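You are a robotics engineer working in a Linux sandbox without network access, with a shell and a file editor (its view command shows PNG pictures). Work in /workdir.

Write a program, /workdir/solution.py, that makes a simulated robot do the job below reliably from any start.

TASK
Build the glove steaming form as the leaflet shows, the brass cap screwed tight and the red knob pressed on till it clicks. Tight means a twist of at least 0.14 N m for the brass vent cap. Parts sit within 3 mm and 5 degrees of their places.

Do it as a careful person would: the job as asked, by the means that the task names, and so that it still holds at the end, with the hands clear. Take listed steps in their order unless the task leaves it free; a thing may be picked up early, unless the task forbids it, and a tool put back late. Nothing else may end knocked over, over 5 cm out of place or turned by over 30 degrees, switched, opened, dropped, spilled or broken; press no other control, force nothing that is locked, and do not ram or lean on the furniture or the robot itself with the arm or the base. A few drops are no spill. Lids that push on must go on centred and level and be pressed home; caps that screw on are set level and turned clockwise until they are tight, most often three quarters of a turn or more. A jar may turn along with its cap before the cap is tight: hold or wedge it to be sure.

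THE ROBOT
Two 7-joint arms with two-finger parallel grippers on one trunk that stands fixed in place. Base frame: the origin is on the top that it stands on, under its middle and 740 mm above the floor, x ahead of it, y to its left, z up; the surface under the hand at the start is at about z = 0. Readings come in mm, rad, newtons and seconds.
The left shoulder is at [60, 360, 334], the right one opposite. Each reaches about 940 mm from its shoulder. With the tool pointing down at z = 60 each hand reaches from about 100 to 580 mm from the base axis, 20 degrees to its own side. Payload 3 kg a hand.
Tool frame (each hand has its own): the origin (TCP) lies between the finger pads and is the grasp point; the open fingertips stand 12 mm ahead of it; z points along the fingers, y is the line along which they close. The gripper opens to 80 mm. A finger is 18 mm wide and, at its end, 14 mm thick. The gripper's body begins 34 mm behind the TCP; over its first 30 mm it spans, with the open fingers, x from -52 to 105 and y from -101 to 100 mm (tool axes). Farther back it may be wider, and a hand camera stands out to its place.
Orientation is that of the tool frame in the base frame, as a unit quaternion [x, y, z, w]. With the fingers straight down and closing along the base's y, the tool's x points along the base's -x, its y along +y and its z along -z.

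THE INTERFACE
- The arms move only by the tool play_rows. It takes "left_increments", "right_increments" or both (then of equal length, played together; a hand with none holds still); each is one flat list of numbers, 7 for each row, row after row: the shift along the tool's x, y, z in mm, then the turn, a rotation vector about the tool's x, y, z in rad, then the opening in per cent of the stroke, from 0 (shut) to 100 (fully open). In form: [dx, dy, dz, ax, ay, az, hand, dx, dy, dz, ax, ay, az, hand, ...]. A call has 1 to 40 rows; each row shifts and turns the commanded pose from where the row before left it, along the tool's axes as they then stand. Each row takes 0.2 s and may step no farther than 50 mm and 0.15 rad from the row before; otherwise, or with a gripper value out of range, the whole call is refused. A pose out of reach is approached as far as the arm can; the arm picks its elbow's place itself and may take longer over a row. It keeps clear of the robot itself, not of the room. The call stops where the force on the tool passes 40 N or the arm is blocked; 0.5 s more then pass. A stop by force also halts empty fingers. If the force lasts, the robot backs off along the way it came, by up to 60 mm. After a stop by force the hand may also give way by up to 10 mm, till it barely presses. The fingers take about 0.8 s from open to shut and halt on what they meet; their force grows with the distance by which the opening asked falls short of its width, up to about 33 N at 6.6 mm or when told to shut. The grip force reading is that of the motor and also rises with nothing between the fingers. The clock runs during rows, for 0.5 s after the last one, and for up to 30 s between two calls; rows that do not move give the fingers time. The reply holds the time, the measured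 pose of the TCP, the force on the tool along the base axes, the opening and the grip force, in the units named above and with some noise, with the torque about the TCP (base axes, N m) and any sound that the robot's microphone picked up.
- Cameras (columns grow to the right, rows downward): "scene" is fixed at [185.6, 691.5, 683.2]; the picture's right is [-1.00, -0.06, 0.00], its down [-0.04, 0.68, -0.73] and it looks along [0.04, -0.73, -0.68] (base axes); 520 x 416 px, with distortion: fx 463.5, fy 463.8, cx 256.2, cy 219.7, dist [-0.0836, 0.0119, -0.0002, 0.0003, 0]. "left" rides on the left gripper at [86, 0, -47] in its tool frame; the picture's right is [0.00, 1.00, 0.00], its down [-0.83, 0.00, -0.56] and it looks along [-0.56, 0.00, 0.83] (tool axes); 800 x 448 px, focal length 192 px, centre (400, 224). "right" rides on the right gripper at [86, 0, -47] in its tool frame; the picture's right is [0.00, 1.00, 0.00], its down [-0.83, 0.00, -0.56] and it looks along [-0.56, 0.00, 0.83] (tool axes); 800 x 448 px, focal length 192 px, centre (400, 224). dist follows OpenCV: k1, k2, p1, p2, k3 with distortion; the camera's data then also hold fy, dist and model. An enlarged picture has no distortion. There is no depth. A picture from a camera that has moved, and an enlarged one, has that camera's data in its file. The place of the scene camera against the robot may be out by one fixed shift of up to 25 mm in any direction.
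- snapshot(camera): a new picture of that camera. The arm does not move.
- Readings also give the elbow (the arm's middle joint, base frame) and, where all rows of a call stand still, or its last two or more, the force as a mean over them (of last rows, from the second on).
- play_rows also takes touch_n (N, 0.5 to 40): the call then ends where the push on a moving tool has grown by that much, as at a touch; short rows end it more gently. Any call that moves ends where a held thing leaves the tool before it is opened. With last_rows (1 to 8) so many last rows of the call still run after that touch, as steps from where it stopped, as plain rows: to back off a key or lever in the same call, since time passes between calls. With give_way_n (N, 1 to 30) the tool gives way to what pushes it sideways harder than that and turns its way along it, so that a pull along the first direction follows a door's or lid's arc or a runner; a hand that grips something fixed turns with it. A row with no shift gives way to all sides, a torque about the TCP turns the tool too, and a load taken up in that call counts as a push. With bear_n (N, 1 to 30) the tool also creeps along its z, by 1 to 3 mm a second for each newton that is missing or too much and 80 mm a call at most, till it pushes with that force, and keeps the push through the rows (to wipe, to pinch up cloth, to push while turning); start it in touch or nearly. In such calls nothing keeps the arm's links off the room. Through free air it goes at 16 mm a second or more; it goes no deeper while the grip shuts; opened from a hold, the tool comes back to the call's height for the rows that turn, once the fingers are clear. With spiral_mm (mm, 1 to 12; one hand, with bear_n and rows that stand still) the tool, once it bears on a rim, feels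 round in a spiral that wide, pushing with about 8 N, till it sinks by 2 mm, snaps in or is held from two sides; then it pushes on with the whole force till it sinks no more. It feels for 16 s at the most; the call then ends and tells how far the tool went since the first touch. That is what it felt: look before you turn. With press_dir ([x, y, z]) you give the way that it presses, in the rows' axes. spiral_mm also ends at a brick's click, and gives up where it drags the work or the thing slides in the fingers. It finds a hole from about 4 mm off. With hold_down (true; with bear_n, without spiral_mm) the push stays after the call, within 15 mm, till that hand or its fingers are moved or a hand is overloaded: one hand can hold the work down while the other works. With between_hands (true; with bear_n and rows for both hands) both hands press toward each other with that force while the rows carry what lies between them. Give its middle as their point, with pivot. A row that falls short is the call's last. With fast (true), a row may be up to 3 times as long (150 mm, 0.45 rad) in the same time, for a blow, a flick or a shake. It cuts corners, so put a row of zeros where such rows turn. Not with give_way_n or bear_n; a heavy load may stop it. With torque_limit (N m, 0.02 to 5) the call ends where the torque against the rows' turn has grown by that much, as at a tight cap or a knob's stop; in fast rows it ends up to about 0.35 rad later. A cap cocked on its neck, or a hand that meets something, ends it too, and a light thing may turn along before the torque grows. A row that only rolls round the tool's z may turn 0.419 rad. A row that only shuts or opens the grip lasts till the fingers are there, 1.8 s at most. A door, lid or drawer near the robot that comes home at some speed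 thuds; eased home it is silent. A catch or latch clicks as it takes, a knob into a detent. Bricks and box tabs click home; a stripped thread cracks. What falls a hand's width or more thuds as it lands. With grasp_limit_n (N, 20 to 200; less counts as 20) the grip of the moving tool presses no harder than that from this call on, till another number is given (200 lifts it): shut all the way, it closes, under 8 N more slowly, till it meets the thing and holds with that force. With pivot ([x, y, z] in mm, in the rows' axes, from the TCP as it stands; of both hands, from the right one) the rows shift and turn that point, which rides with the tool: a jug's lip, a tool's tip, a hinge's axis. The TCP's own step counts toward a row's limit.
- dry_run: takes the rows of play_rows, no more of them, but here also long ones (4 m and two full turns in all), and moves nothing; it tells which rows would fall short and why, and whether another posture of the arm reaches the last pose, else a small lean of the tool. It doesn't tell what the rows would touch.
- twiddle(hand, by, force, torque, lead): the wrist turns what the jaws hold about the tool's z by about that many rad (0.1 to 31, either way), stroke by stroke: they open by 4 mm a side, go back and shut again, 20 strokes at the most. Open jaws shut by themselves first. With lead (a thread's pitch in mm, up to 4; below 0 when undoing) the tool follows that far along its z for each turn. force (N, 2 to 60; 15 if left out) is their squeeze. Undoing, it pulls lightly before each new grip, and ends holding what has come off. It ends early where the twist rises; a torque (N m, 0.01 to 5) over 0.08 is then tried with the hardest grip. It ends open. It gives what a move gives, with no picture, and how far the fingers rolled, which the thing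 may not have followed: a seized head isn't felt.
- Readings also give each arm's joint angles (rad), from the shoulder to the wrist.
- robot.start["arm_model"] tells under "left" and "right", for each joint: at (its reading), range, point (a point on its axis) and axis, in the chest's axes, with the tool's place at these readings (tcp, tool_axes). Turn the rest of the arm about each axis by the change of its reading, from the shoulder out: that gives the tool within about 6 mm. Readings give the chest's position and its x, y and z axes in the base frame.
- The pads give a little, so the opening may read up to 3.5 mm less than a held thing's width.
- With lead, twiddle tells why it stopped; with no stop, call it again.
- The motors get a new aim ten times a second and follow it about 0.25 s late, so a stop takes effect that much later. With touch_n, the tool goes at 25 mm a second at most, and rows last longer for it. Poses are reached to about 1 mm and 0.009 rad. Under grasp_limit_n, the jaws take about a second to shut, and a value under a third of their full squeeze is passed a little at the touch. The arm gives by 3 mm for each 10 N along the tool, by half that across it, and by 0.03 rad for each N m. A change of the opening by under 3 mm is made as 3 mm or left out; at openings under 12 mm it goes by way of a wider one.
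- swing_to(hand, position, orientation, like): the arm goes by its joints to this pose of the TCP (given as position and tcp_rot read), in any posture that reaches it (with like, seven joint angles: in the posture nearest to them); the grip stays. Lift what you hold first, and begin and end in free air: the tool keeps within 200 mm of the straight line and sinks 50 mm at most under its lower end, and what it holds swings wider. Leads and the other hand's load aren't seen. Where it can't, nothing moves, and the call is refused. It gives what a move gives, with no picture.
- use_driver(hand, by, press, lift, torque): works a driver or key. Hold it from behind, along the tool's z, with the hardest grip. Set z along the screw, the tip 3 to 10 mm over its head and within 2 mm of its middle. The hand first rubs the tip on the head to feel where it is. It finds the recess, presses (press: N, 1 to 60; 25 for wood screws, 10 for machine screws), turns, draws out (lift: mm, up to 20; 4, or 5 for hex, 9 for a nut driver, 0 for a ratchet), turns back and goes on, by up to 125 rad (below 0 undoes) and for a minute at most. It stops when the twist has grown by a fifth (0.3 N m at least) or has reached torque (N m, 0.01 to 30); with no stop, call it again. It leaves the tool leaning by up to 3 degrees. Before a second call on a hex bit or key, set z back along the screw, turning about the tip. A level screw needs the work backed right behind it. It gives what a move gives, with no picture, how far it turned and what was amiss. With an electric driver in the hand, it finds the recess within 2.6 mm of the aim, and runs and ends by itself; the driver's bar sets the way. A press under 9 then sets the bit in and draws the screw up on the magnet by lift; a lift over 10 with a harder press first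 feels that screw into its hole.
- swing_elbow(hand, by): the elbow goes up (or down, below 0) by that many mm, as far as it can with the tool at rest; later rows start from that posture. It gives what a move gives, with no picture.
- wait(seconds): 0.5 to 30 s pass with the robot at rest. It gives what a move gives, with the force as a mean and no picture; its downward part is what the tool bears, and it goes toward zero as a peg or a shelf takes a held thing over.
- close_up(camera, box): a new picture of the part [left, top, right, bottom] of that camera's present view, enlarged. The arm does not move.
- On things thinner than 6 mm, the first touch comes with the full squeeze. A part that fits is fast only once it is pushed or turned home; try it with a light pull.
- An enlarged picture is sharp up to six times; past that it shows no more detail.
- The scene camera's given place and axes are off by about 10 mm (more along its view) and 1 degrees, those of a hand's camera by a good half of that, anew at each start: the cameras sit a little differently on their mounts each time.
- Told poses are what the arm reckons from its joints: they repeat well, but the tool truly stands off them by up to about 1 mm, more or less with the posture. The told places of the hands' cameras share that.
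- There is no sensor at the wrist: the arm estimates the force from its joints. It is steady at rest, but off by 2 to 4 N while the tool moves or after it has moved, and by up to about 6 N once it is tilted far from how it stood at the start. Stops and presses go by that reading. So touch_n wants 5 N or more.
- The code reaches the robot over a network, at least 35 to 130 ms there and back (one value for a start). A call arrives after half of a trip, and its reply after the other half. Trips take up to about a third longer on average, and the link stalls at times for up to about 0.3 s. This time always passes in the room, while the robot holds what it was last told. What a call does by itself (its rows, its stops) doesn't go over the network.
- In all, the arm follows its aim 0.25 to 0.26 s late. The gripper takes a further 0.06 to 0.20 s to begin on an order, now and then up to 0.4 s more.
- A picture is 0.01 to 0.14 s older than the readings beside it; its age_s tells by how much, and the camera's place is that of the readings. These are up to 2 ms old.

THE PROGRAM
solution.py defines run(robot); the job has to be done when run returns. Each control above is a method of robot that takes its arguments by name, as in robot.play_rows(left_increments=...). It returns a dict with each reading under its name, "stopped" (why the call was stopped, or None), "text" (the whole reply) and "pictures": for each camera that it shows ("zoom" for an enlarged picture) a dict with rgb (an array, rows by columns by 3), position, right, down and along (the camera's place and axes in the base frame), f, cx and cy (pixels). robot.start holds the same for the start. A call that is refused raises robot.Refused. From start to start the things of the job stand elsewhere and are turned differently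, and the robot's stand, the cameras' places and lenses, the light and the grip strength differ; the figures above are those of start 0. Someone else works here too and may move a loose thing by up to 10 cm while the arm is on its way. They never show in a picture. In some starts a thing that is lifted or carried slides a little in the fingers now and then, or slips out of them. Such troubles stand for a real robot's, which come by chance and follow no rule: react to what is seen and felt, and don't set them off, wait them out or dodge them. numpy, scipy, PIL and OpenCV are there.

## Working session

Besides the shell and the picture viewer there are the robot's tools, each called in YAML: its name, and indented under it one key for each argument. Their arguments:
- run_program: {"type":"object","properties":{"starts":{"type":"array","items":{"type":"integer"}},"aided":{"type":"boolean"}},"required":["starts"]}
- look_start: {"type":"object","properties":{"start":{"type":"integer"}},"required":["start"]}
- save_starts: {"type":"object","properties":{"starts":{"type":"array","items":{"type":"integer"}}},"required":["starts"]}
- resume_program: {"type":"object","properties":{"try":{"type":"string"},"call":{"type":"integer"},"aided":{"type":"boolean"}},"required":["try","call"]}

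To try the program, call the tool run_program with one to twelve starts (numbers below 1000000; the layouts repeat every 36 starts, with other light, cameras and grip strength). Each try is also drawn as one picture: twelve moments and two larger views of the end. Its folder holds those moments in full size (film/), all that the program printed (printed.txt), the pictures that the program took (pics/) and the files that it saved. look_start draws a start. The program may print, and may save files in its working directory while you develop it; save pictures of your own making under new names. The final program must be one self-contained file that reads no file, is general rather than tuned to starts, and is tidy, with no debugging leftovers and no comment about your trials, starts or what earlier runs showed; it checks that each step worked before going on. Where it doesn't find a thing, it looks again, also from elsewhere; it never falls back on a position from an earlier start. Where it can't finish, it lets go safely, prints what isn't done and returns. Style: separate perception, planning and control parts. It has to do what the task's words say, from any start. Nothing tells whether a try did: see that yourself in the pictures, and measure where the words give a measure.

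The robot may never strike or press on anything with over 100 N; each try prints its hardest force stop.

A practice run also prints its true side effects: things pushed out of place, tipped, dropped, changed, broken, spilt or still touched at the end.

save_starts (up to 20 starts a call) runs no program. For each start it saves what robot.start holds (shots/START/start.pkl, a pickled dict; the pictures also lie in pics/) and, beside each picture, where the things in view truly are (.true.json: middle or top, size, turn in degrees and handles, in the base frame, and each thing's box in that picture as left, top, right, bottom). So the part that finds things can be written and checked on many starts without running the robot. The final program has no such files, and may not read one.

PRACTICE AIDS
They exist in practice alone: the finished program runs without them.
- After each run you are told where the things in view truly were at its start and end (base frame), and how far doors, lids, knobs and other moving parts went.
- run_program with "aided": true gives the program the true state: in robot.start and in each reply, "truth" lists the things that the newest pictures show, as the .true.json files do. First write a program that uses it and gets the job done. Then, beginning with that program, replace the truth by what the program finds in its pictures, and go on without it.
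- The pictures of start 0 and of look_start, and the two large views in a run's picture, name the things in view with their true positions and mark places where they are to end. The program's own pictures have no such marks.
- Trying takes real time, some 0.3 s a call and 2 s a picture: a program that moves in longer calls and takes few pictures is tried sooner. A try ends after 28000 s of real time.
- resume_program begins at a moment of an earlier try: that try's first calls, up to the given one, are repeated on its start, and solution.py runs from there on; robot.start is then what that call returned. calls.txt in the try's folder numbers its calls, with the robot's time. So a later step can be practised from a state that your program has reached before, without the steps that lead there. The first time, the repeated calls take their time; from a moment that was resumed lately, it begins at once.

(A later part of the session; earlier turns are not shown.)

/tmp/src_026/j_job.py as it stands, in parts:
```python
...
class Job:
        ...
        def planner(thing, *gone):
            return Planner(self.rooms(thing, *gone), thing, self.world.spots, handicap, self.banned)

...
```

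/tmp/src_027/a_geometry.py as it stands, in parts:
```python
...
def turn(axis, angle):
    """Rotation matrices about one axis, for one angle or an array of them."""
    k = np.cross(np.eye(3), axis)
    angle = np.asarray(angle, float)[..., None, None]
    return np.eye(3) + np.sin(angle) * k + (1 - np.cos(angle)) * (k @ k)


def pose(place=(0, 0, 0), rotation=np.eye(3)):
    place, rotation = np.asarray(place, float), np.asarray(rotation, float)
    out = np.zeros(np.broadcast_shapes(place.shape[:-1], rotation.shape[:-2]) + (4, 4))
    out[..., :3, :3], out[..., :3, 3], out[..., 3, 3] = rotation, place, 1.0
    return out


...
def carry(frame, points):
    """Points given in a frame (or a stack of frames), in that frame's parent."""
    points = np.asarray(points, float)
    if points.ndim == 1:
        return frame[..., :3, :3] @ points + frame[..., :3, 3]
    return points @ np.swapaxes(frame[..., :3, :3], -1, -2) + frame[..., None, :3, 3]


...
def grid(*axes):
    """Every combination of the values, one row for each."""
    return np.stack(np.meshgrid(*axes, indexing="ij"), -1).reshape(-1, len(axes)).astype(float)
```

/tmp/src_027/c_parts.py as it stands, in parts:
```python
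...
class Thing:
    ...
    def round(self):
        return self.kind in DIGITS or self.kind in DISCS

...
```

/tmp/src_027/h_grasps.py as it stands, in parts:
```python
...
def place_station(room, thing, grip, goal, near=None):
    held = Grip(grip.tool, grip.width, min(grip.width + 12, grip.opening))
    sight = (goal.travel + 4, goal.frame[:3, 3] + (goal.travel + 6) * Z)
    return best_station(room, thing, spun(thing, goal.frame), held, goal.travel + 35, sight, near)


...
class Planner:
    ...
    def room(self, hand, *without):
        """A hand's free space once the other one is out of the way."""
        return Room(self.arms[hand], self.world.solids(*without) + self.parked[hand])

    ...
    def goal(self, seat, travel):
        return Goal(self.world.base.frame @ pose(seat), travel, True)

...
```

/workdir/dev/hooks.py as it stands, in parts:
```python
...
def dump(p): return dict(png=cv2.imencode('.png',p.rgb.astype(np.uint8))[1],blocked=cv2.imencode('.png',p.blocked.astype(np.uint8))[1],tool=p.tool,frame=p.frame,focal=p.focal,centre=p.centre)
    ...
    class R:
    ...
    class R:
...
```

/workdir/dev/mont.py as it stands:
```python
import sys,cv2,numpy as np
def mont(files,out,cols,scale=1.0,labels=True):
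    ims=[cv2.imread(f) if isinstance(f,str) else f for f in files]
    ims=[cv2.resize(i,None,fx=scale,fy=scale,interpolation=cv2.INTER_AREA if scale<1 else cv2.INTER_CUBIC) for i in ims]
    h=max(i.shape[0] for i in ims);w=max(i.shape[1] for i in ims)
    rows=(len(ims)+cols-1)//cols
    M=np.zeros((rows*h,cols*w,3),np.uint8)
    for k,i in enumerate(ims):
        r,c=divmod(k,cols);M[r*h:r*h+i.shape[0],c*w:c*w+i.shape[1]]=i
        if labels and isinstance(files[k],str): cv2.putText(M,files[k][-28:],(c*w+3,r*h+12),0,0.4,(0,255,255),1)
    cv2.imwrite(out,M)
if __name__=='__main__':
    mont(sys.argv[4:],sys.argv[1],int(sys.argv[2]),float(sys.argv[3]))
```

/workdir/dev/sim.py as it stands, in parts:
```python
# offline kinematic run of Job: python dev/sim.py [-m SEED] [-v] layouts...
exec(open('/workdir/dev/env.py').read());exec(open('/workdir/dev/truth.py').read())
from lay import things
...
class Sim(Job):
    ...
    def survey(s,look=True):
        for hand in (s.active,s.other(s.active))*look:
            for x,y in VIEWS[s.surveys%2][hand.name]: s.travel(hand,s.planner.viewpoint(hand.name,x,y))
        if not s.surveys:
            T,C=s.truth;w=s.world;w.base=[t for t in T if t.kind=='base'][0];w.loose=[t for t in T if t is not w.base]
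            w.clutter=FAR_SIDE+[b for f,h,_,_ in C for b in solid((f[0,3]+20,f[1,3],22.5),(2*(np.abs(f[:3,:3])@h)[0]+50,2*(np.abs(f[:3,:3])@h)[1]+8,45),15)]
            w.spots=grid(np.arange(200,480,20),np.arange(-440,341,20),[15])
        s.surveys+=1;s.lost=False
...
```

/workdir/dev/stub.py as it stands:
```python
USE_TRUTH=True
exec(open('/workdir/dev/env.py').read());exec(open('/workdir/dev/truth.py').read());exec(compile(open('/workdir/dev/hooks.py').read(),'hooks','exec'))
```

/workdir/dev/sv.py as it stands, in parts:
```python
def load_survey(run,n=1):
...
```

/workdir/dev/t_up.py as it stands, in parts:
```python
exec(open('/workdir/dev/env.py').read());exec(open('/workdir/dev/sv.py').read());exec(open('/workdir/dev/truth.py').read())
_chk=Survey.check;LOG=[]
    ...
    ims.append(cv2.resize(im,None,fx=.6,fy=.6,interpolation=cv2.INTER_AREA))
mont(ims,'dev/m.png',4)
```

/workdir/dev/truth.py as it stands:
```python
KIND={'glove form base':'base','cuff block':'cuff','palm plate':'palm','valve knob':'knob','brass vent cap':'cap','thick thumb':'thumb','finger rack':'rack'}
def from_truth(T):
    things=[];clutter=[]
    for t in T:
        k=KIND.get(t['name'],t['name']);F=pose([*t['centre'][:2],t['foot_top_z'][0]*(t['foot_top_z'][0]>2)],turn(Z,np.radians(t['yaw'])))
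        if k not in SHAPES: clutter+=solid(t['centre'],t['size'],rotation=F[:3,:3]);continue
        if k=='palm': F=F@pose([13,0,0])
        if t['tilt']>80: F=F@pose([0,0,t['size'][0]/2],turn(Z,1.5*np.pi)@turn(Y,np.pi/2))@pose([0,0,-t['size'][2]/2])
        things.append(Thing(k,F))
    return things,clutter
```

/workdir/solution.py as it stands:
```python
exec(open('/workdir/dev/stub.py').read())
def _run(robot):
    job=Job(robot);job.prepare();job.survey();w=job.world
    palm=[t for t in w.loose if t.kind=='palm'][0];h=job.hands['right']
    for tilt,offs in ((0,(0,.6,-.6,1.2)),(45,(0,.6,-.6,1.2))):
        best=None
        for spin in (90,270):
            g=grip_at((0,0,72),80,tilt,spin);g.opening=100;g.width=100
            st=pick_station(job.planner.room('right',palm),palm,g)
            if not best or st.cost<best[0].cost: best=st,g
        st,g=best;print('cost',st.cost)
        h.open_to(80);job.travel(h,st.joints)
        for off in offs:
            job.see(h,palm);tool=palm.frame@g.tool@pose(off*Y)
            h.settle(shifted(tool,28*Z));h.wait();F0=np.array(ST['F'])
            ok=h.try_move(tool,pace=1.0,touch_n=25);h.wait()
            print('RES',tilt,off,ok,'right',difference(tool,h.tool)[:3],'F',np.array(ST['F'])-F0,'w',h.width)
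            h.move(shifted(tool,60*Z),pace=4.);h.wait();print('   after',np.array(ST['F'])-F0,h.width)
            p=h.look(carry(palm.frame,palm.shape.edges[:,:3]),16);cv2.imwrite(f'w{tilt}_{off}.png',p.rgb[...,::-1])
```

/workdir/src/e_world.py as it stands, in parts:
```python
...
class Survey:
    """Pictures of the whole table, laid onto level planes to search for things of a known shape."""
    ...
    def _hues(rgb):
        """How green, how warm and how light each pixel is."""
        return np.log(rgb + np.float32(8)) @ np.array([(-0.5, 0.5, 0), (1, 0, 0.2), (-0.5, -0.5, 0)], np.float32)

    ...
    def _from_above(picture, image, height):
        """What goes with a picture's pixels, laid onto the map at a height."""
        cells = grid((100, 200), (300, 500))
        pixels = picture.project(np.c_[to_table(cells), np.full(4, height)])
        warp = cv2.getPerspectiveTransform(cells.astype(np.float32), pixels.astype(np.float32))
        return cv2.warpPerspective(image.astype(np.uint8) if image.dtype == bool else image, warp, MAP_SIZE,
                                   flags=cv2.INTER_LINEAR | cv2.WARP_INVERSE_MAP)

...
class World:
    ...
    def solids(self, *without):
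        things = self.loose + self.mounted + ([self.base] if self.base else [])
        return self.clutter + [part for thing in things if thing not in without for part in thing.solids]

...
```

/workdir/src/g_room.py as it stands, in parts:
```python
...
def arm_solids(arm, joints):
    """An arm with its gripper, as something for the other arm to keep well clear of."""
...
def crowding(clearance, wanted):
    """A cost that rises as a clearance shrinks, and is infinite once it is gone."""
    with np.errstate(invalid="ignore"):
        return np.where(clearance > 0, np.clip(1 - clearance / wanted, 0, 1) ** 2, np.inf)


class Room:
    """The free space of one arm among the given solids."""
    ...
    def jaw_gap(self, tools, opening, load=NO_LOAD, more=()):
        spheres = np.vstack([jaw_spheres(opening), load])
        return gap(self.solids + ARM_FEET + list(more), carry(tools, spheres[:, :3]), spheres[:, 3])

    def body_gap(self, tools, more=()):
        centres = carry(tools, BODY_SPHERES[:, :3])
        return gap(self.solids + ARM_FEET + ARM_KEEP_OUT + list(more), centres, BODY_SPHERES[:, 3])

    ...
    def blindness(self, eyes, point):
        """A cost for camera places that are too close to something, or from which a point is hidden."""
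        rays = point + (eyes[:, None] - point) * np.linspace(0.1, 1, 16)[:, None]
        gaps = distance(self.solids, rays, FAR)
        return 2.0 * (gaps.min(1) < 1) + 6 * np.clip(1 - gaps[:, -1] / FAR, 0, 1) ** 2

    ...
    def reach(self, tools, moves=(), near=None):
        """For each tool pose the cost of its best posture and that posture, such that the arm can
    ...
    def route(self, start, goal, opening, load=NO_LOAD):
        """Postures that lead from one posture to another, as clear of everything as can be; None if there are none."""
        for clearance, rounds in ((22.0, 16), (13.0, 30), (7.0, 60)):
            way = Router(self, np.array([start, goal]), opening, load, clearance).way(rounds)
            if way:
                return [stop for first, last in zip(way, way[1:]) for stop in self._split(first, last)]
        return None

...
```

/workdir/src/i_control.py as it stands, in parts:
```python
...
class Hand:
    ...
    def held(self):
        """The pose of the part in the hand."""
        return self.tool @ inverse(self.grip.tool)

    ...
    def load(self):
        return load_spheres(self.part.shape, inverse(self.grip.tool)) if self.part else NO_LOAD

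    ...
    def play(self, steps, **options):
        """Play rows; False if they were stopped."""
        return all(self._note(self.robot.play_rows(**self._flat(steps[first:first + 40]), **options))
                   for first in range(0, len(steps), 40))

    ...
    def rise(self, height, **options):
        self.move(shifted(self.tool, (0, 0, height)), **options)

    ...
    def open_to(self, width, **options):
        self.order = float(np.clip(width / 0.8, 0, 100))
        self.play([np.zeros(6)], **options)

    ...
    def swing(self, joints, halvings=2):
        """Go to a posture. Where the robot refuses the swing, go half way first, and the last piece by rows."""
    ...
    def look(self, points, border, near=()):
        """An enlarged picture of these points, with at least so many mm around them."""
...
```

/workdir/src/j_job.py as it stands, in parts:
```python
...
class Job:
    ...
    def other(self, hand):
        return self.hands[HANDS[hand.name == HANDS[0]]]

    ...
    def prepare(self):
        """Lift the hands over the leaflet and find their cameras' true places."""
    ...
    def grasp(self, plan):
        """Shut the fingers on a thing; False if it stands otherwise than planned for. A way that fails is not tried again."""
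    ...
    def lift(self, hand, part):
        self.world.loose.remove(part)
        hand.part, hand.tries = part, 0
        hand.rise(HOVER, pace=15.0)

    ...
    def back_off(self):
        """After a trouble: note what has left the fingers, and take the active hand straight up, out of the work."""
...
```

```bash
cd /workdir; grep -v "^    #.* s0.[0-5]" runs/035_start61/log.txt | tail -34 | cut -c1-150
```

```text
    #30  0.2 -1.6 0.0 0.0 -0.0 0.0 s0.98 n50
    #31  1.6 0.0 -0.0 0.0 -0.0 0.0 s0.88 n45
    #32  0.1 2.1 -0.0 -0.0 -0.0 0.0 s0.84 n43
    #33  5.5 6.6 -0.0 0.0 -0.0 6.8 s0.83 n210
    #34  5.3 6.8 -0.0 -0.0 0.0 6.8 s0.87 n217
    #35  5.4 6.7 -0.0 -0.0 0.0 6.8 s0.92 n219
    #36  5.7 8.6 0.0 0.0 0.0 6.9 s0.85 n90
t=4..25 cpu 15.4 survey 
cost 0.10158492571015437
    #41  0.5 0.1 -0.0 0.0 0.0 0.1 s0.61 n83
RES 0 0 False right [  0.37   0.42 -19.22] F [-0.4  2.   1.5] w 80.0
   after [-0.1  0.2  0.4] 80.0
    #42  0.1 0.1 -0.0 0.0 -0.0 -0.4 s0.63 n85
RES 0 0.6 False right [  1.05   0.2  -19.34] F [ 0.7 -0.2 -1.2] w 80.0
   after [-0.2  0.1 -0.2] 80.0
    #43  -0.1 -0.2 -0.1 0.0 -0.0 -0.1 s0.67 n91
RES 0 -0.6 False right [ -2.76   1.87 -18.12] F [ 0.6 -1.3  0.1] w 80.0
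   after [ 0.9 -1.5 -1. ] 80.0
    #44  -2.2 3.1 -0.0 0.0 -0.0 0.4 s0.63 n85
RES 0 1.2 False right [ -0.31   0.01 -19.24] F [ 0.8 -0.9  2.4] w 80.0
   after [ 0.1 -1.  -1.6] 80.0
cost 0.4602987846184933
    #45  0.9 -0.3 -0.1 -0.0 0.0 -0.2 s0.90 n116
RES 45 0 False right [ 16.42  -0.01 -16.36] F [0.3 0.1 0.3] w 80.0
   after [-0.6  0.9 -0.4] 80.0
    #46  0.0 0.3 -0.1 -0.0 0.0 0.0 s0.86 n109
RES 45 0.6 False right [ 16.25   0.38 -16.36] F [ 0.7  1.5 -0.9] w 80.0
   after [ 0.2  0.7 -1.3] 80.0
    #47  -0.0 0.0 0.1 -0.0 0.0 -0.0 s0.83 n105
RES 45 -0.6 False right [ 16.15   2.64 -13.7 ] F [-2.5  1.4  5.6] w 80.0
   after [-1.1 -0.1  0.3] 80.0
    #48  2.9 -2.2 -0.1 -0.0 -0.0 -0.2 s0.88 n113
RES 45 1.2 False right [ 15.48  -4.42 -13.92] F [-0.2 -1.4  5.3] w 80.0
   after [ 0.3 -0.4  0.8] 80.0
```

```bash
cd /workdir
cat > dev/p_drop.py <<'EOF'
exec(open('/workdir/dev/stub.py').read())
def _run(robot):
    n=int(os.getcwd().split('start')[-1]);R=np.random.default_rng(n)
    job=Job(robot);job.prepare();job.survey();w=job.world
    for step in (0,1,2,3,5,6):
        kind,seat,travel=STEPS[step]
        try:
            part=[t for t in w.loose if t.kind==kind][0]
            for _ in range(3):
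                plan=job.planner.plan(part,seat,travel)
                if plan.thing is part and job.grasp(plan): break
            else: continue
            h=job.active;job.lift(h,part)
            st=place_station(job.planner.room(h.name),part,h.grip,job.planner.goal(seat,travel),h.joints)
            if st.cost<np.inf:
                o=job.other(h);way=[h.joints]+Room(h.arm,w.solids()+arm_solids(o.arm,o.joints)).route(h.joints,st.joints,h.width,h.load)
                u=R.uniform(0,len(way)-1);k=int(u)
                for q in way[1:k+1]+[way[k]+(u-k)*(way[k+1]-way[k])]: h.swing(q)
            print('DROP',kind,h.held[:3,3].round(),np.degrees(np.arccos(h.held[2,2])).round())
            h.order=60;d=np.r_[h.tool[:3,:3].T@np.r_[R.normal(0,8,2),0],R.normal(0,.03,3)]
            h.play([d]*3);h.part=h.grip=None;h.open_to(80);h.rise(50)
        except Trouble as e: print('T',e);job.back_off()
    for _ in range(2):
        try: job.survey()
        except Trouble as e: print('T',e)
    out=[];T=[t for t in ST['truth'].values()];seen=set()
    for t in T:
        k=KIND.get(t['name'],t['name'])
        if k not in('cap','knob','cuff','palm') or k in seen: continue
        seen.add(k);print('FELL',k,t['centre'],t['size'],t['yaw'],t['tilt'],t['foot_top_z'])
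        for tilt in (0,45,-45):
            try:
                ch=[]
                for name in HANDS:
                    tools=pose(np.add(t['centre'],(0,0,t['size'][2]/2+55)),turn(Z,SPINS)@turn(Y,np.radians(tilt))@DOWN);room=job.planner.room(name)
                    c,q=room.reach(tools);c=c+crowding(np.minimum(room.body_gap(tools),room.jaw_gap(tools,80))-5,20)+room.blindness(carry(tools,MOUNT[:3,3]),np.array(t['centre']));ch.append((c.min()+(name!=job.active.name),name,q[c.argmin()]))
                c,name,q=min(ch,key=lambda x:x[0]);h=job.hands[name]
                if c==np.inf: continue
                job.travel(h,q);s=max(t['size'])/2
                p=h.look(np.array(t['centre'])+grid((-s,s),(-s,s),(0,)),16,h.jaws);out.append((k,tilt,t,dump(p)))
            except Trouble as e: print('T',e)
    pickle.dump(out,open('fell.pkl','wb'))
EOF
cp dev/p_drop.py solution.py
```

```text
(no output)
```

run_program:
  starts: [74,76,84,101,104,97,99,96]
  aided: true

```text
start 74: the program ran to its end; ended at 325 s after 225 calls; force stops 0; side effects: none; picture: runs/036_start74/film.png
truly, at the start (base frame, mm): glove form base middle [347.0, 234.0, 49.0], turned 85.0 degrees; cuff block middle [341.0, -9.0, 23.0], turned -116.0 degrees; palm plate middle [135.0, 65.0, 41.0], turned 7.0 degrees; medium finger middle [360.0, -340.0, 46.0], turned -89.0 degrees; long finger middle [356.0, -160.0, 53.0], turned -89.0 degrees; medium finger middle [358.0, -250.0, 46.0], turned -89.0 degrees; short finger middle [411.0, -91.0, 31.0], turned 45.0 degrees; thick thumb middle [258.0, -157.0, 11.0], turned 45.0 degrees; valve knob middle [262.0, -256.0, 9.0], turned 103.0 degrees; brass vent cap middle [502.0, -70.0, 8.0], turned 139.0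 degrees; leaflet middle [576.0, 361.0, 133.0], turned -96.0 degrees; banded glove pair middle [590.0, -329.0, 30.0], turned -86.0 degrees; finger rack middle [358.0, -250.0, 11.0], turned -89.0 degrees; banded glove pair middle [591.0, -331.0, 10.0], turned -84.0 degrees; banded glove pair middle [582.0, -486.0, 30.0], turned -91.0 degrees; banded glove pair middle [577.0, -479.0, 10.0], turned -97.0 degrees
truly, at the end (base frame, mm): glove form base middle [347.0, 234.0, 49.0], turned 85.0 degrees; cuff block middle [295.0, 188.0, 47.0], turned 34.0 degrees; palm plate middle [234.0, -54.0, 12.0], turned -27.0 degrees; medium finger middle [360.0, -340.0, 46.0], turned -89.0 degrees; long finger middle [356.0, -160.0, 53.0], turned -89.0 degrees; medium finger middle [326.0, 222.0, 33.0], turned -129.0 degrees; short finger middle [411.0, -3.0, 31.0], turned 35.0 degrees; thick thumb middle [258.0, -157.0, 11.0], turned 45.0 degrees; valve knob middle [264.0, -255.0, 9.0], turned 102.0 degrees; brass vent cap middle [420.0, 272.0, 32.0], turned -143.0 degrees; leaflet middle [576.0, 361.0, 133.0], turned -96.0 degrees

start 76: the program ran to its end; ended at 296 s after 208 calls; force stops 0; side effects: none; picture: runs/036_start76/film.png
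truly, at the start (base frame, mm): glove form base middle [307.0, 149.0, 49.0], turned -79.0 degrees; cuff block middle [205.0, 309.0, 23.0], turned -31.0 degrees; palm plate middle [117.0, 119.0, 41.0], turned 88.0 degrees; medium finger middle [439.0, -213.0, 46.0], turned -91.0 degrees; long finger middle [442.0, -33.0, 53.0], turned -91.0 degrees; medium finger middle [441.0, -123.0, 46.0], turned -91.0 degrees; short finger middle [287.0, -114.0, 31.0], turned 78.0 degrees; thick thumb middle [322.0, -52.0, 11.0], turned -153.0 degrees; valve knob middle [480.0, 32.0, 9.0], turned 106.0 degrees; brass vent cap middle [195.0, -351.0, 8.0], turned -117.0 degrees; leaflet middle [575.0, 334.0, 133.0], turned -92.0 degrees; banded glove pair middle [590.0, -229.0, 30.0], turned -86.0 degrees; banded glove pair middle [591.0, -231.0, 10.0], turned -84.0 degrees; finger rack middle [441.0, -123.0, 11.0], turned -91.0 degrees; banded glove pair middle [582.0, -386.0, 30.0], turned -91.0 degrees; banded glove pair middle [577.0, -379.0, 10.0], turned -97.0 degrees
truly, at the end (base frame, mm): glove form base middle [307.0, 149.0, 49.0], turned -79.0 degrees; cuff block middle [201.0, 354.0, 23.0], turned -160.0 degrees; palm plate middle [156.0, 122.0, 43.0], turned 28.0 degrees; medium finger middle [439.0, -213.0, 46.0], turned -91.0 degrees; long finger middle [443.0, -33.0, 53.0], turned -91.0 degrees; medium finger middle [136.0, -39.0, 9.0], turned -164.0 degrees; short finger middle [342.0, 124.0, 33.0], turned -166.0 degrees; thick thumb middle [175.0, -141.0, 11.0], turned 31.0 degrees; valve knob middle [452.0, 85.0, 9.0], turned 103.0 degrees; brass vent cap middle [397.0, -108.0, 14.0], turned -131.0 degrees; finger rack middle [441.0, -123.0, 11.0], turned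 -91.0 degrees; banded glove pair middle [590.0, -229.0, 30.0], turned -86.0 degrees; banded glove pair middle [591.0, -231.0, 10.0], turned -84.0 degrees; banded glove pair middle [577.0, -379.0, 10.0], turned -97.0 degrees; banded glove pair middle [582.0, -386.0, 30.0], turned -91.0 degrees

start 84: the program ran to its end; ended at 308 s after 220 calls; force stops 0; side effects: none; picture: runs/036_start84/film.png
truly, at the start (base frame, mm): glove form base middle [218.0, 88.0, 49.0], turned 128.0 degrees; cuff block middle [420.0, -44.0, 23.0], turned -160.0 degrees; palm plate middle [417.0, 274.0, 41.0], turned 112.0 degrees; medium finger middle [417.0, -322.0, 46.0], turned -97.0 degrees; long finger middle [439.0, -144.0, 53.0], turned -97.0 degrees; medium finger middle [428.0, -233.0, 46.0], turned -97.0 degrees; short finger middle [214.0, -114.0, 31.0], turned -12.0 degrees; thick thumb middle [405.0, -422.0, 11.0], turned 135.0 degrees; valve knob middle [339.0, -343.0, 9.0], turned -95.0 degrees; banded glove pair middle [590.0, -329.0, 30.0], turned -86.0 degrees; leaflet middle [579.0, 358.0, 133.0], turned -96.0 degrees; banded glove pair middle [591.0, -331.0, 10.0], turned -84.0 degrees; finger rack middle [428.0, -233.0, 11.0], turned -97.0 degrees; banded glove pair middle [582.0, -486.0, 30.0], turned -91.0 degrees; banded glove pair middle [577.0, -479.0, 10.0], turned -97.0 degrees
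truly, at the end (base frame, mm): glove form base middle [218.0, 88.0, 49.0], turned 128.0 degrees; cuff block middle [355.0, 14.0, 18.0], turned -129.0 degrees; palm plate middle [220.0, 108.0, 45.0], turned 158.0 degrees; medium finger middle [417.0, -322.0, 46.0], turned -97.0 degrees; long finger middle [439.0, -144.0, 53.0], turned -97.0 degrees; medium finger middle [220.0, 37.0, 32.0], turned 172.0 degrees; short finger middle [226.0, -100.0, 9.0], turned 25.0 degrees; thick thumb middle [405.0, -422.0, 11.0], turned 135.0 degrees; valve knob middle [138.0, -223.0, 9.0], turned -36.0 degrees; brass vent cap middle [273.0, 128.0, 32.0], turned 156.0 degrees; leaflet middle [579.0, 358.0, 133.0], turned -96.0 degrees; finger rack middle [428.0, -233.0, 11.0], turned -97.0 degrees

start 101: the program ran to its end; ended at 282 s after 207 calls; force stops 0; side effects: none; picture: runs/036_start101/film.png
truly, at the start (base frame, mm): glove form base middle [224.0, -44.0, 49.0], turned 109.0 degrees; cuff block middle [376.0, 34.0, 23.0], turned -67.0 degrees; palm plate middle [373.0, 128.0, 41.0], turned 21.0 degrees; medium finger middle [394.0, -448.0, 46.0], turned -88.0 degrees; long finger middle [389.0, -268.0, 53.0], turned -88.0 degrees; medium finger middle [391.0, -358.0, 46.0], turned -88.0 degrees; short finger middle [331.0, -221.0, 31.0], turned 7.0 degrees; thick thumb middle [397.0, -119.0, 11.0], turned 96.0 degrees; valve knob middle [266.0, -281.0, 9.0], turned 88.0 degrees; banded glove pair middle [590.0, -379.0, 30.0], turned -86.0 degrees; banded glove pair middle [582.0, -535.0, 30.0], turned -91.0 degrees; banded glove pair middle [591.0, -380.0, 10.0], turned -84.0 degrees; banded glove pair middle [577.0, -528.0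, 10.0], turned -97.0 degrees; finger rack middle [391.0, -358.0, 11.0], turned -88.0 degrees; leaflet middle [589.0, 229.0, 133.0], turned -97.0 degrees
truly, at the end (base frame, mm): glove form base middle [224.0, -44.0, 49.0], turned 109.0 degrees; cuff block middle [350.0, -64.0, 18.0], turned 172.0 degrees; palm plate middle [180.0, 72.0, 28.0], turned 106.0 degrees; medium finger middle [394.0, -448.0, 46.0], turned -88.0 degrees; long finger middle [389.0, -268.0, 53.0], turned -88.0 degrees; medium finger middle [281.0, -383.0, 9.0], turned 34.0 degrees; thick thumb middle [397.0, -119.0, 11.0], turned 96.0 degrees; valve knob middle [279.0, -121.0, 33.0], turned 104.0 degrees; brass vent cap middle [218.0, -20.0, 32.0], turned 103.0 degrees; finger rack middle [391.0, -358.0, 11.0], turned -88.0 degrees; leaflet middle [589.0, 229.0, 133.0], turned -97.0 degrees

start 104: the program ran to its end; ended at 282 s after 210 calls; force stops 0; side effects: none; picture: runs/036_start104/film.png
truly, at the start (base frame, mm): glove form base middle [364.0, 68.0, 49.0], turned 178.0 degrees; cuff block middle [299.0, 223.0, 23.0], turned 105.0 degrees; palm plate middle [192.0, 118.0, 41.0], turned 9.0 degrees; medium finger middle [347.0, -312.0, 46.0], turned -84.0 degrees; long finger middle [327.0, -133.0, 53.0], turned -84.0 degrees; medium finger middle [337.0, -222.0, 46.0], turned -84.0 degrees; short finger middle [311.0, -44.0, 31.0], turned 49.0 degrees; thick thumb middle [58.0, -107.0, 11.0], turned 71.0 degrees; valve knob middle [210.0, 39.0, 9.0], turned 107.0 degrees; brass vent cap middle [424.0, -227.0, 8.0], turned 133.0 degrees; banded glove pair middle [590.0, -229.0, 30.0], turned -86.0 degrees; leaflet middle [564.0, 439.0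, 133.0], turned -84.0 degrees; banded glove pair middle [591.0, -231.0, 10.0], turned -84.0 degrees; banded glove pair middle [582.0, -386.0, 30.0], turned -91.0 degrees; banded glove pair middle [577.0, -379.0, 10.0], turned -97.0 degrees; finger rack middle [337.0, -222.0, 11.0], turned -84.0 degrees
truly, at the end (base frame, mm): glove form base middle [364.0, 68.0, 49.0], turned 178.0 degrees; cuff block middle [362.0, 79.0, 42.0], turned -177.0 degrees; palm plate middle [222.0, 38.0, 25.0], turned -11.0 degrees; medium finger middle [347.0, -312.0, 46.0], turned -84.0 degrees; long finger middle [327.0, -133.0, 53.0], turned -84.0 degrees; medium finger middle [373.0, -59.0, 9.0], turned -179.0 degrees; short finger middle [324.0, 47.0, 33.0], turned 16.0 degrees; thick thumb middle [58.0, -107.0, 11.0], turned 71.0 degrees; valve knob middle [359.0, 119.0, 33.0], turned 107.0 degrees; brass vent cap middle [318.0, 126.0, 32.0], turned 114.0 degrees; finger rack middle [337.0, -223.0, 11.0], turned -84.0 degrees; leaflet middle [564.0, 439.0, 133.0], turned -84.0 degrees

start 97: the program ran to its end; ended at 279 s after 209 calls; force stops 0; side effects: none; picture: runs/036_start97/film.png
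truly, at the start (base frame, mm): glove form base middle [390.0, 59.0, 49.0], turned -177.0 degrees; cuff block middle [172.0, 232.0, 23.0], turned -100.0 degrees; palm plate middle [317.0, 263.0, 41.0], turned -31.0 degrees; medium finger middle [294.0, -247.0, 46.0], turned -88.0 degrees; long finger middle [288.0, -67.0, 53.0], turned -88.0 degrees; medium finger middle [291.0, -157.0, 46.0], turned -88.0 degrees; short finger middle [246.0, 37.0, 31.0], turned -137.0 degrees; thick thumb middle [190.0, -206.0, 11.0], turned 82.0 degrees; valve knob middle [270.0, 178.0, 9.0], turned 104.0 degrees; brass vent cap middle [390.0, -336.0, 8.0], turned 4.0 degrees; leaflet middle [531.0, 401.0, 133.0], turned -80.0 degrees; banded glove pair middle [590.0, -229.0, 30.0], turned -86.0 degrees; banded glove pair middle [591.0, -231.0, 10.0], turned -84.0 degrees; finger rack middle [291.0, -157.0, 11.0], turned -88.0 degrees; banded glove pair middle [582.0, -386.0, 30.0], turned -91.0 degrees; banded glove pair middle [577.0, -379.0, 10.0], turned -97.0 degrees
truly, at the end (base frame, mm): glove form base middle [390.0, 59.0, 49.0], turned -177.0 degrees; cuff block middle [98.0, 239.0, 33.0], turned -65.0 degrees; palm plate middle [407.0, 70.0, 40.0], turned -147.0 degrees; medium finger middle [294.0, -247.0, 46.0], turned -88.0 degrees; long finger middle [288.0, -67.0, 53.0], turned -88.0 degrees; medium finger middle [336.0, 35.0, 33.0], turned 40.0 degrees; short finger middle [259.0, 33.0, 31.0], turned -154.0 degrees; thick thumb middle [190.0, -206.0, 11.0], turned 82.0 degrees; valve knob middle [200.0, 182.0, 9.0], turned 96.0 degrees; brass vent cap middle [353.0, 127.0, 32.0], turned -103.0 degrees; finger rack middle [291.0, -157.0, 11.0], turned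 -88.0 degrees; leaflet middle [531.0, 401.0, 133.0], turned -80.0 degrees; banded glove pair middle [590.0, -229.0, 30.0], turned -86.0 degrees; banded glove pair middle [591.0, -231.0, 10.0], turned -84.0 degrees

start 99: the program ran to its end; ended at 328 s after 215 calls; force stops 0; side effects: none; picture: runs/036_start99/film.png
truly, at the start (base frame, mm): glove form base middle [337.0, 168.0, 49.0], turned 51.0 degrees; cuff block middle [328.0, 360.0, 23.0], turned -55.0 degrees; palm plate middle [414.0, 371.0, 41.0], turned 96.0 degrees; medium finger middle [269.0, -200.0, 46.0], turned -102.0 degrees; long finger middle [305.0, -24.0, 53.0], turned -102.0 degrees; medium finger middle [287.0, -112.0, 46.0], turned -102.0 degrees; short finger middle [351.0, -350.0, 31.0], turned -81.0 degrees; thick thumb middle [112.0, -121.0, 11.0], turned 164.0 degrees; valve knob middle [399.0, -314.0, 9.0], turned -143.0 degrees; brass vent cap middle [140.0, 142.0, 8.0], turned -5.0 degrees; banded glove pair middle [590.0, -229.0, 30.0], turned -86.0 degrees; banded glove pair middle [591.0, -231.0, 10.0], turned -84.0 degrees; leaflet middle [577.0, 440.0, 133.0], turned -88.0 degrees; banded glove pair middle [582.0, -386.0, 30.0], turned -91.0 degrees; banded glove pair middle [577.0, -379.0, 10.0], turned -97.0 degrees
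truly, at the end (base frame, mm): glove form base middle [337.0, 168.0, 49.0], turned 51.0 degrees; cuff block middle [344.0, -59.0, 27.0], turned 161.0 degrees; palm plate middle [301.0, 281.0, 29.0], turned 165.0 degrees; medium finger middle [268.0, -201.0, 46.0], turned -100.0 degrees; long finger middle [292.0, -30.0, 55.0], turned -101.0 degrees; medium finger middle [290.0, -101.0, 62.0], turned -100.0 degrees; short finger middle [450.0, -299.0, 9.0], turned -99.0 degrees; thick thumb middle [112.0, -121.0, 11.0], turned 164.0 degrees; valve knob middle [357.0, 27.0, 9.0], turned -133.0 degrees; brass vent cap middle [120.0, 72.0, 8.0], turned -4.0 degrees; finger rack middle [284.0, -113.0, 11.0], turned -100.0 degrees

start 96: the program ran to its end; ended at 303 s after 227 calls; force stops 0; side effects: none; picture: runs/036_start96/film.png
truly, at the start (base frame, mm): glove form base middle [330.0, -19.0, 49.0], turned -45.0 degrees; cuff block middle [150.0, 59.0, 23.0], turned -79.0 degrees; palm plate middle [375.0, 255.0, 41.0], turned -90.0 degrees; medium finger middle [414.0, -370.0, 46.0], turned -62.0 degrees; long finger middle [329.0, -211.0, 53.0], turned -62.0 degrees; medium finger middle [371.0, -290.0, 46.0], turned -62.0 degrees; short finger middle [150.0, -122.0, 31.0], turned 174.0 degrees; thick thumb middle [147.0, -32.0, 11.0], turned 68.0 degrees; valve knob middle [81.0, -156.0, 9.0], turned -79.0 degrees; brass vent cap middle [102.0, -101.0, 8.0], turned 119.0 degrees; leaflet middle [594.0, 229.0, 133.0], turned -91.0 degrees; banded glove pair middle [590.0, -329.0, 30.0], turned -86.0 degrees; finger rack middle [371.0, -290.0, 11.0], turned -62.0 degrees; banded glove pair middle [591.0, -330.0, 10.0],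 turned -84.0 degrees; banded glove pair middle [582.0, -485.0, 30.0], turned -91.0 degrees; banded glove pair middle [577.0, -478.0, 10.0], turned -97.0 degrees
truly, at the end (base frame, mm): glove form base middle [330.0, -19.0, 49.0], turned -45.0 degrees; cuff block middle [78.0, -60.0, 18.0], turned 30.0 degrees; medium finger middle [414.0, -370.0, 46.0], turned -62.0 degrees; thick thumb middle [150.0, -62.0, 11.0], turned 129.0 degrees; valve knob middle [85.0, -157.0, 9.0], turned -77.0 degrees; brass vent cap middle [173.0, -77.0, 8.0], turned 147.0 degrees; finger rack middle [371.0, -290.0, 11.0], turned -62.0 degrees
```

```bash
cd /workdir; for d in runs/036_start*; do echo "# $d"; grep -h "DROP\|FELL\|^T \|Error" $d/log.txt | cut -c1-110 | tr '\n' ';' | sed 's/\.0\b//g; s/  */ /g'; echo; done
```

```text
# runs/036_start101
DROP cap [240. 16. 75.] 2;DROP knob [ 279. -122. 73.] 0;DROP cuff [284. -31. 101.] 2;DROP palm [229. 17. 153.] 25;DROP short finger [184. -71. 182.] 1;DROP medium finger [ 393. -334. 173.] 9;FELL cuff [350, -64, 18] [68, 38, 45] 172 97 [-6, 41];FELL palm [180, 72, 28] [107, 24, 82] 106 90 [0, 55];FELL knob [279, -121, 33] [32, 32, 18] 104 0 [24, 42];FELL cap [218, -20, 32] [28, 28, 16] 103 180 [24, 40];
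# runs/036_start104
DROP cap [317. 126. 209.] 0;DROP knob [368. 102. 103.] 2;DROP cuff [353. 79. 134.] 3;DROP palm [336. 38. 116.] 1;DROP short finger [333. 11. 175.] 2;DROP medium finger [356. -16. 180.] 0;FELL cuff [362, 79, 42] [68, 38, 45] -177 97 [18, 65];FELL palm [222, 38, 25] [107, 24, 82] -11 92 [-1, 51];FELL knob [359, 119, 33] [32, 32, 18] 107 0 [24, 42];FELL cap [318, 126, 32] [28, 28, 16] 114 0 [24, 40];
# runs/036_start74
DROP cap [420. 270. 119.] 1;DROP knob [ 264. -255. 61.] 0;DROP cuff [305. 189. 125.] 2;DROP palm [271. 51. 118.] 9;DROP short finger [405. 0. 73.] 1;DROP medium finger [324. 217. 173.] 1;FELL cuff [295, 188, 47] [68, 38, 45] 34 0 [24, 69];FELL palm [234, -54, 12] [107, 24, 82] -27 90 [0, 24];FELL knob [264, -255, 9] [32, 32, 18] 102 0 [0, 18];FELL cap [420, 272, 32] [28, 28, 16] -143 0 [24, 40];
# runs/036_start76
DROP cap [364. -77. 98.] 25;T the knob is not where it was;DROP cuff [298. 255. 125.] 4;DROP palm [197. 156. 82.] 0;DROP short finger [352. 82. 218.] 4;DROP medium finger [410. -60. 245.] 14;FELL cuff [201, 354, 23] [68, 38, 45] -160 0 [0, 45];FELL palm [168, 136, 43] [107, 24, 82] 30 40 [-22, 109];FELL knob [452, 85, 9] [32, 32, 18] 103 0 [0, 18];FELL cap [397, -108, 14] [28, 28, 16] -131 90 [-5, 33];
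# runs/036_start84
DROP cap [260. 145. 84.] 20;DROP knob [ 360. -229. 99.] 9;DROP cuff [324. -39. 91.] 2;DROP palm [217. 134. 138.] 2;DROP short finger [210. -71. 80.] 2;DROP medium finger [221. -16. 116.] 17;FELL cuff [355, 14, 18] [68, 38, 45] -129 97 [-6, 41];FELL palm [253, 90, 67] [107, 24, 82] 125 40 [2, 133];FELL knob [138, -223, 9] [32, 32, 18] -36 180 [0, 18];FELL cap [273, 128, 32] [28, 28, 16] 156 0 [24, 40];
# runs/036_start96
DROP cap [ 244. -104. 88.] 3;DROP knob [ 83. -155. 70.] 0;DROP cuff [176. 63. 79.] 2;DROP palm [380. 143. 162.] 9;DROP short finger [245. -94. 93.] 3;DROP medium finger [ 378. -269. 83.] 1;FELL cuff [78, -60, 18] [68, 38, 45] 30 97 [-6, 41];FELL palm [403, 354, 12] [107, 24, 82] 122 90 [0, 24];FELL knob [85, -157, 9] [32, 32, 18] -77 0 [0, 18];FELL cap [173, -77, 8] [28, 28, 16] 147 0 [0, 16];
# runs/036_start97
DROP cap [321. 96. 145.] 0;DROP knob [277. 175. 60.] 0;DROP cuff [280. 161. 103.] 2;DROP palm [381. 104. 122.] 1;DROP short finger [260. 35. 72.] 0;DROP medium finger [379. -9. 175.] 1;FELL cuff [98, 239, 33] [68, 38, 45] -65 95 [-6, 71];FELL palm [407, 70, 40] [107, 24, 82] -147 90 [24, 56];FELL knob [200, 182, 9] [32, 32, 18] 96 180 [0, 18];FELL cap [353, 127, 32] [28, 28, 16] -103 180 [24, 40];
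# runs/036_start99
T the cap is not where it was;DROP knob [421. -80. 78.] 12;DROP cuff [463. 127. 206.] 30;DROP palm [390. 344. 95.] 2;T the left arm was stopped: stopped (left hand): the held thing left the tool; the commanded pose is now the m;DROP medium finger [ 291. -101. 79.] 0;FELL cuff [344, -59, 27] [68, 38, 45] 161 92 [-8, 62];FELL palm [301, 281, 29] [107, 24, 82] 165 83 [-3, 60];FELL knob [357, 27, 9] [32, 32, 18] -133 180 [0, 18];FELL cap [120, 72, 8] [28, 28, 16] -4 0 [0, 16];
```

```bash
cd /workdir; export OMP_NUM_THREADS=1; cat > /tmp/v1.py <<'EOF'
exec(open('/workdir/dev/env.py').read())
want=sys.argv[1].split(',');ims=[]
for d in sorted(glob.glob('/workdir/runs/036_*')):
    for k,tilt,t,p in pickle.load(open(d+'/fell.pkl','rb')):
        if k in want and tilt in eval(sys.argv[2]):
            im=cv2.imdecode(p['png'],1)[...,::-1].copy()
            if k in('cap','knob'): im=im[74:374,250:550]
            im=cv2.resize(im,None,fx=float(sys.argv[3]),fy=float(sys.argv[3]),interpolation=cv2.INTER_AREA);cv2.putText(im,f"{d.split('start')[1]} {k} {t['tilt']}",(2,12),0,.45,(255,255,255));ims.append(im)
mont(ims,'dev/m.png',int(sys.argv[4]))
EOF
python /tmp/v1.py cuff,palm "(0,)" .42 4; cp dev/m.png dev/m1.png; python /tmp/v1.py cap,knob "(0,45)" .55 8
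```

```text
(no output)
```

View /workdir/dev/m1.png

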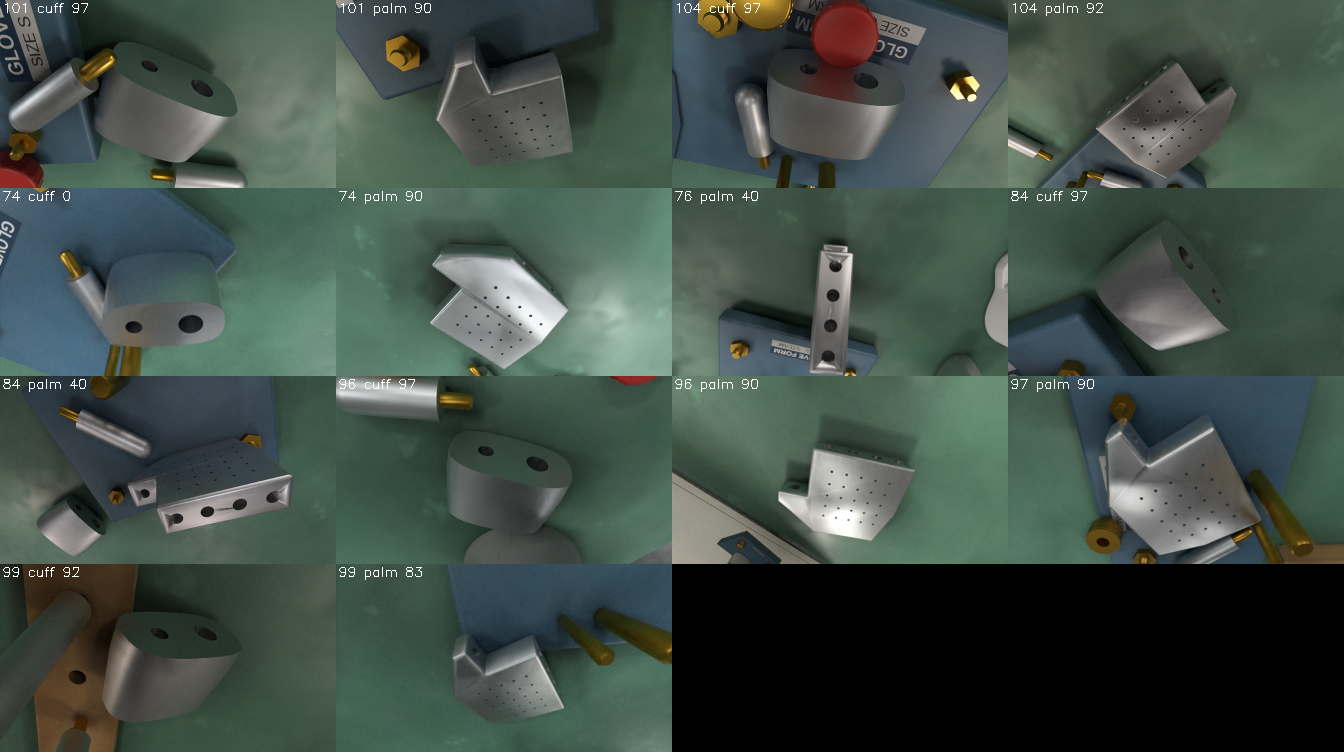

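View /workdir/dev/m.png

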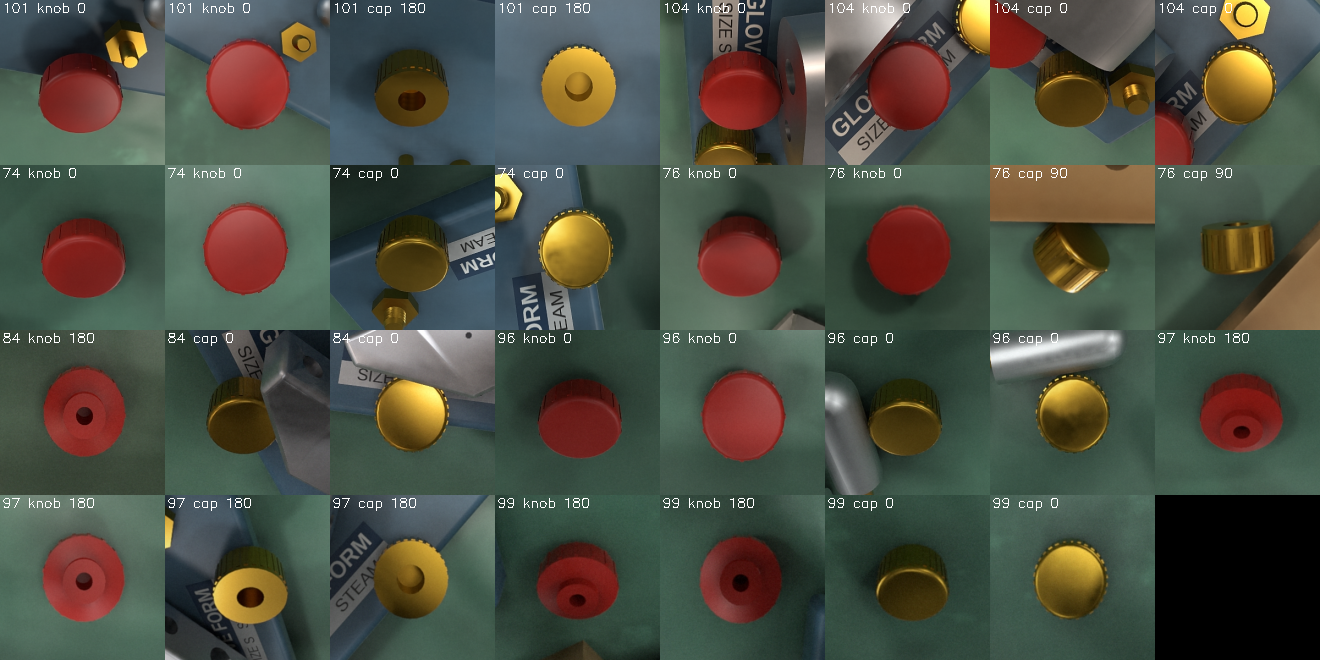

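```bash
cd /workdir
cat dev/sv.py; export OMP_NUM_THREADS=1 OPENBLAS_NUM_THREADS=1; cp -r src /tmp/src_033; cat > /tmp/v2.py <<'EOF'
exec(open('/workdir/dev/env.py').read());exec(open('/workdir/dev/sv.py').read());exec(open('/workdir/dev/truth.py').read())
ims=[]
for r in ('036_start101','036_start104','036_start99'):
    o=load_survey(r,2);S=Survey(o['pics'])
    for p,soft in list(zip(S.pictures,S.soft))[1:3]:
        m=S._from_above(p,soft,10.);h=S._hues(m);g=S._from_above(p,S.green[S.pictures.index(p)],10.)>0
        lab=np.zeros(m.shape,np.uint8)+(200,200,200);lab[h[...,1]<-.2]=(255,0,0);lab[h[...,1]>.25]=(0,100,200);lab[(h[...,1]>.25)&(h[...,0]>.2)]=(0,255,255);lab[h[...,0]<-.22]=(0,0,255);lab[g]=(0,90,0)
        ims+= [np.ascontiguousarray(x[230:630,30:300].transpose(1,0,2)).astype(np.uint8) for x in (m[...,::-1],lab)]
mont(ims,'dev/m.png',4)
EOF
python /tmp/v2.py
```

```text
def load_survey(run,n=1):
    o=pickle.load(open(f'/workdir/runs/{run}/survey{n}.pkl','rb'));P=[]
    for d,s in o['pics']:
        if s is not None:
            a=cv2.imdecode(d['png'],1);d['png']=cv2.imencode('.png',join(join(a[:448,:800],a[:448,800:],1),join(a[448:,:800],a[448:,800:],1),0))[1]
        p=load_pic(d)
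        p.blocked=p.cover(s) if s is not None else cv2.imdecode(d['blocked'],0)>0
        P.append(p)
    o['pics']=P;return o
import json
def load_views(run,o):
    V=[]
    if 'close' in o: return [(load_pic(d),o['pics'][2*k:2*k+2]) for k,(d,n) in enumerate(o['close'])]
    for n,sel in((3,lambda p:p.eye[1]>-100),(4,lambda p:p.eye[1]<=-100)):
        P=[p for p in o['pics'] if sel(p)];j=json.load(open(f'/workdir/runs/{run}/pics/{n:03d}_zoom.json'));j['rgb']=cv2.imread(f'/workdir/runs/{run}/pics/{n:03d}_zoom.png')[...,::-1].copy()
        V.append((Picture(j,np.zeros(3),P[0].mount),P))
    return V
def adjust(run,o):
    S=Survey(o['pics']);U=[S.best(st)[1] for st in STANCES[:7] if st.kind in o['wanted']+['base','rack']];adjust_cameras(U,[[c]+P for c,P in load_views(run,o)])
```

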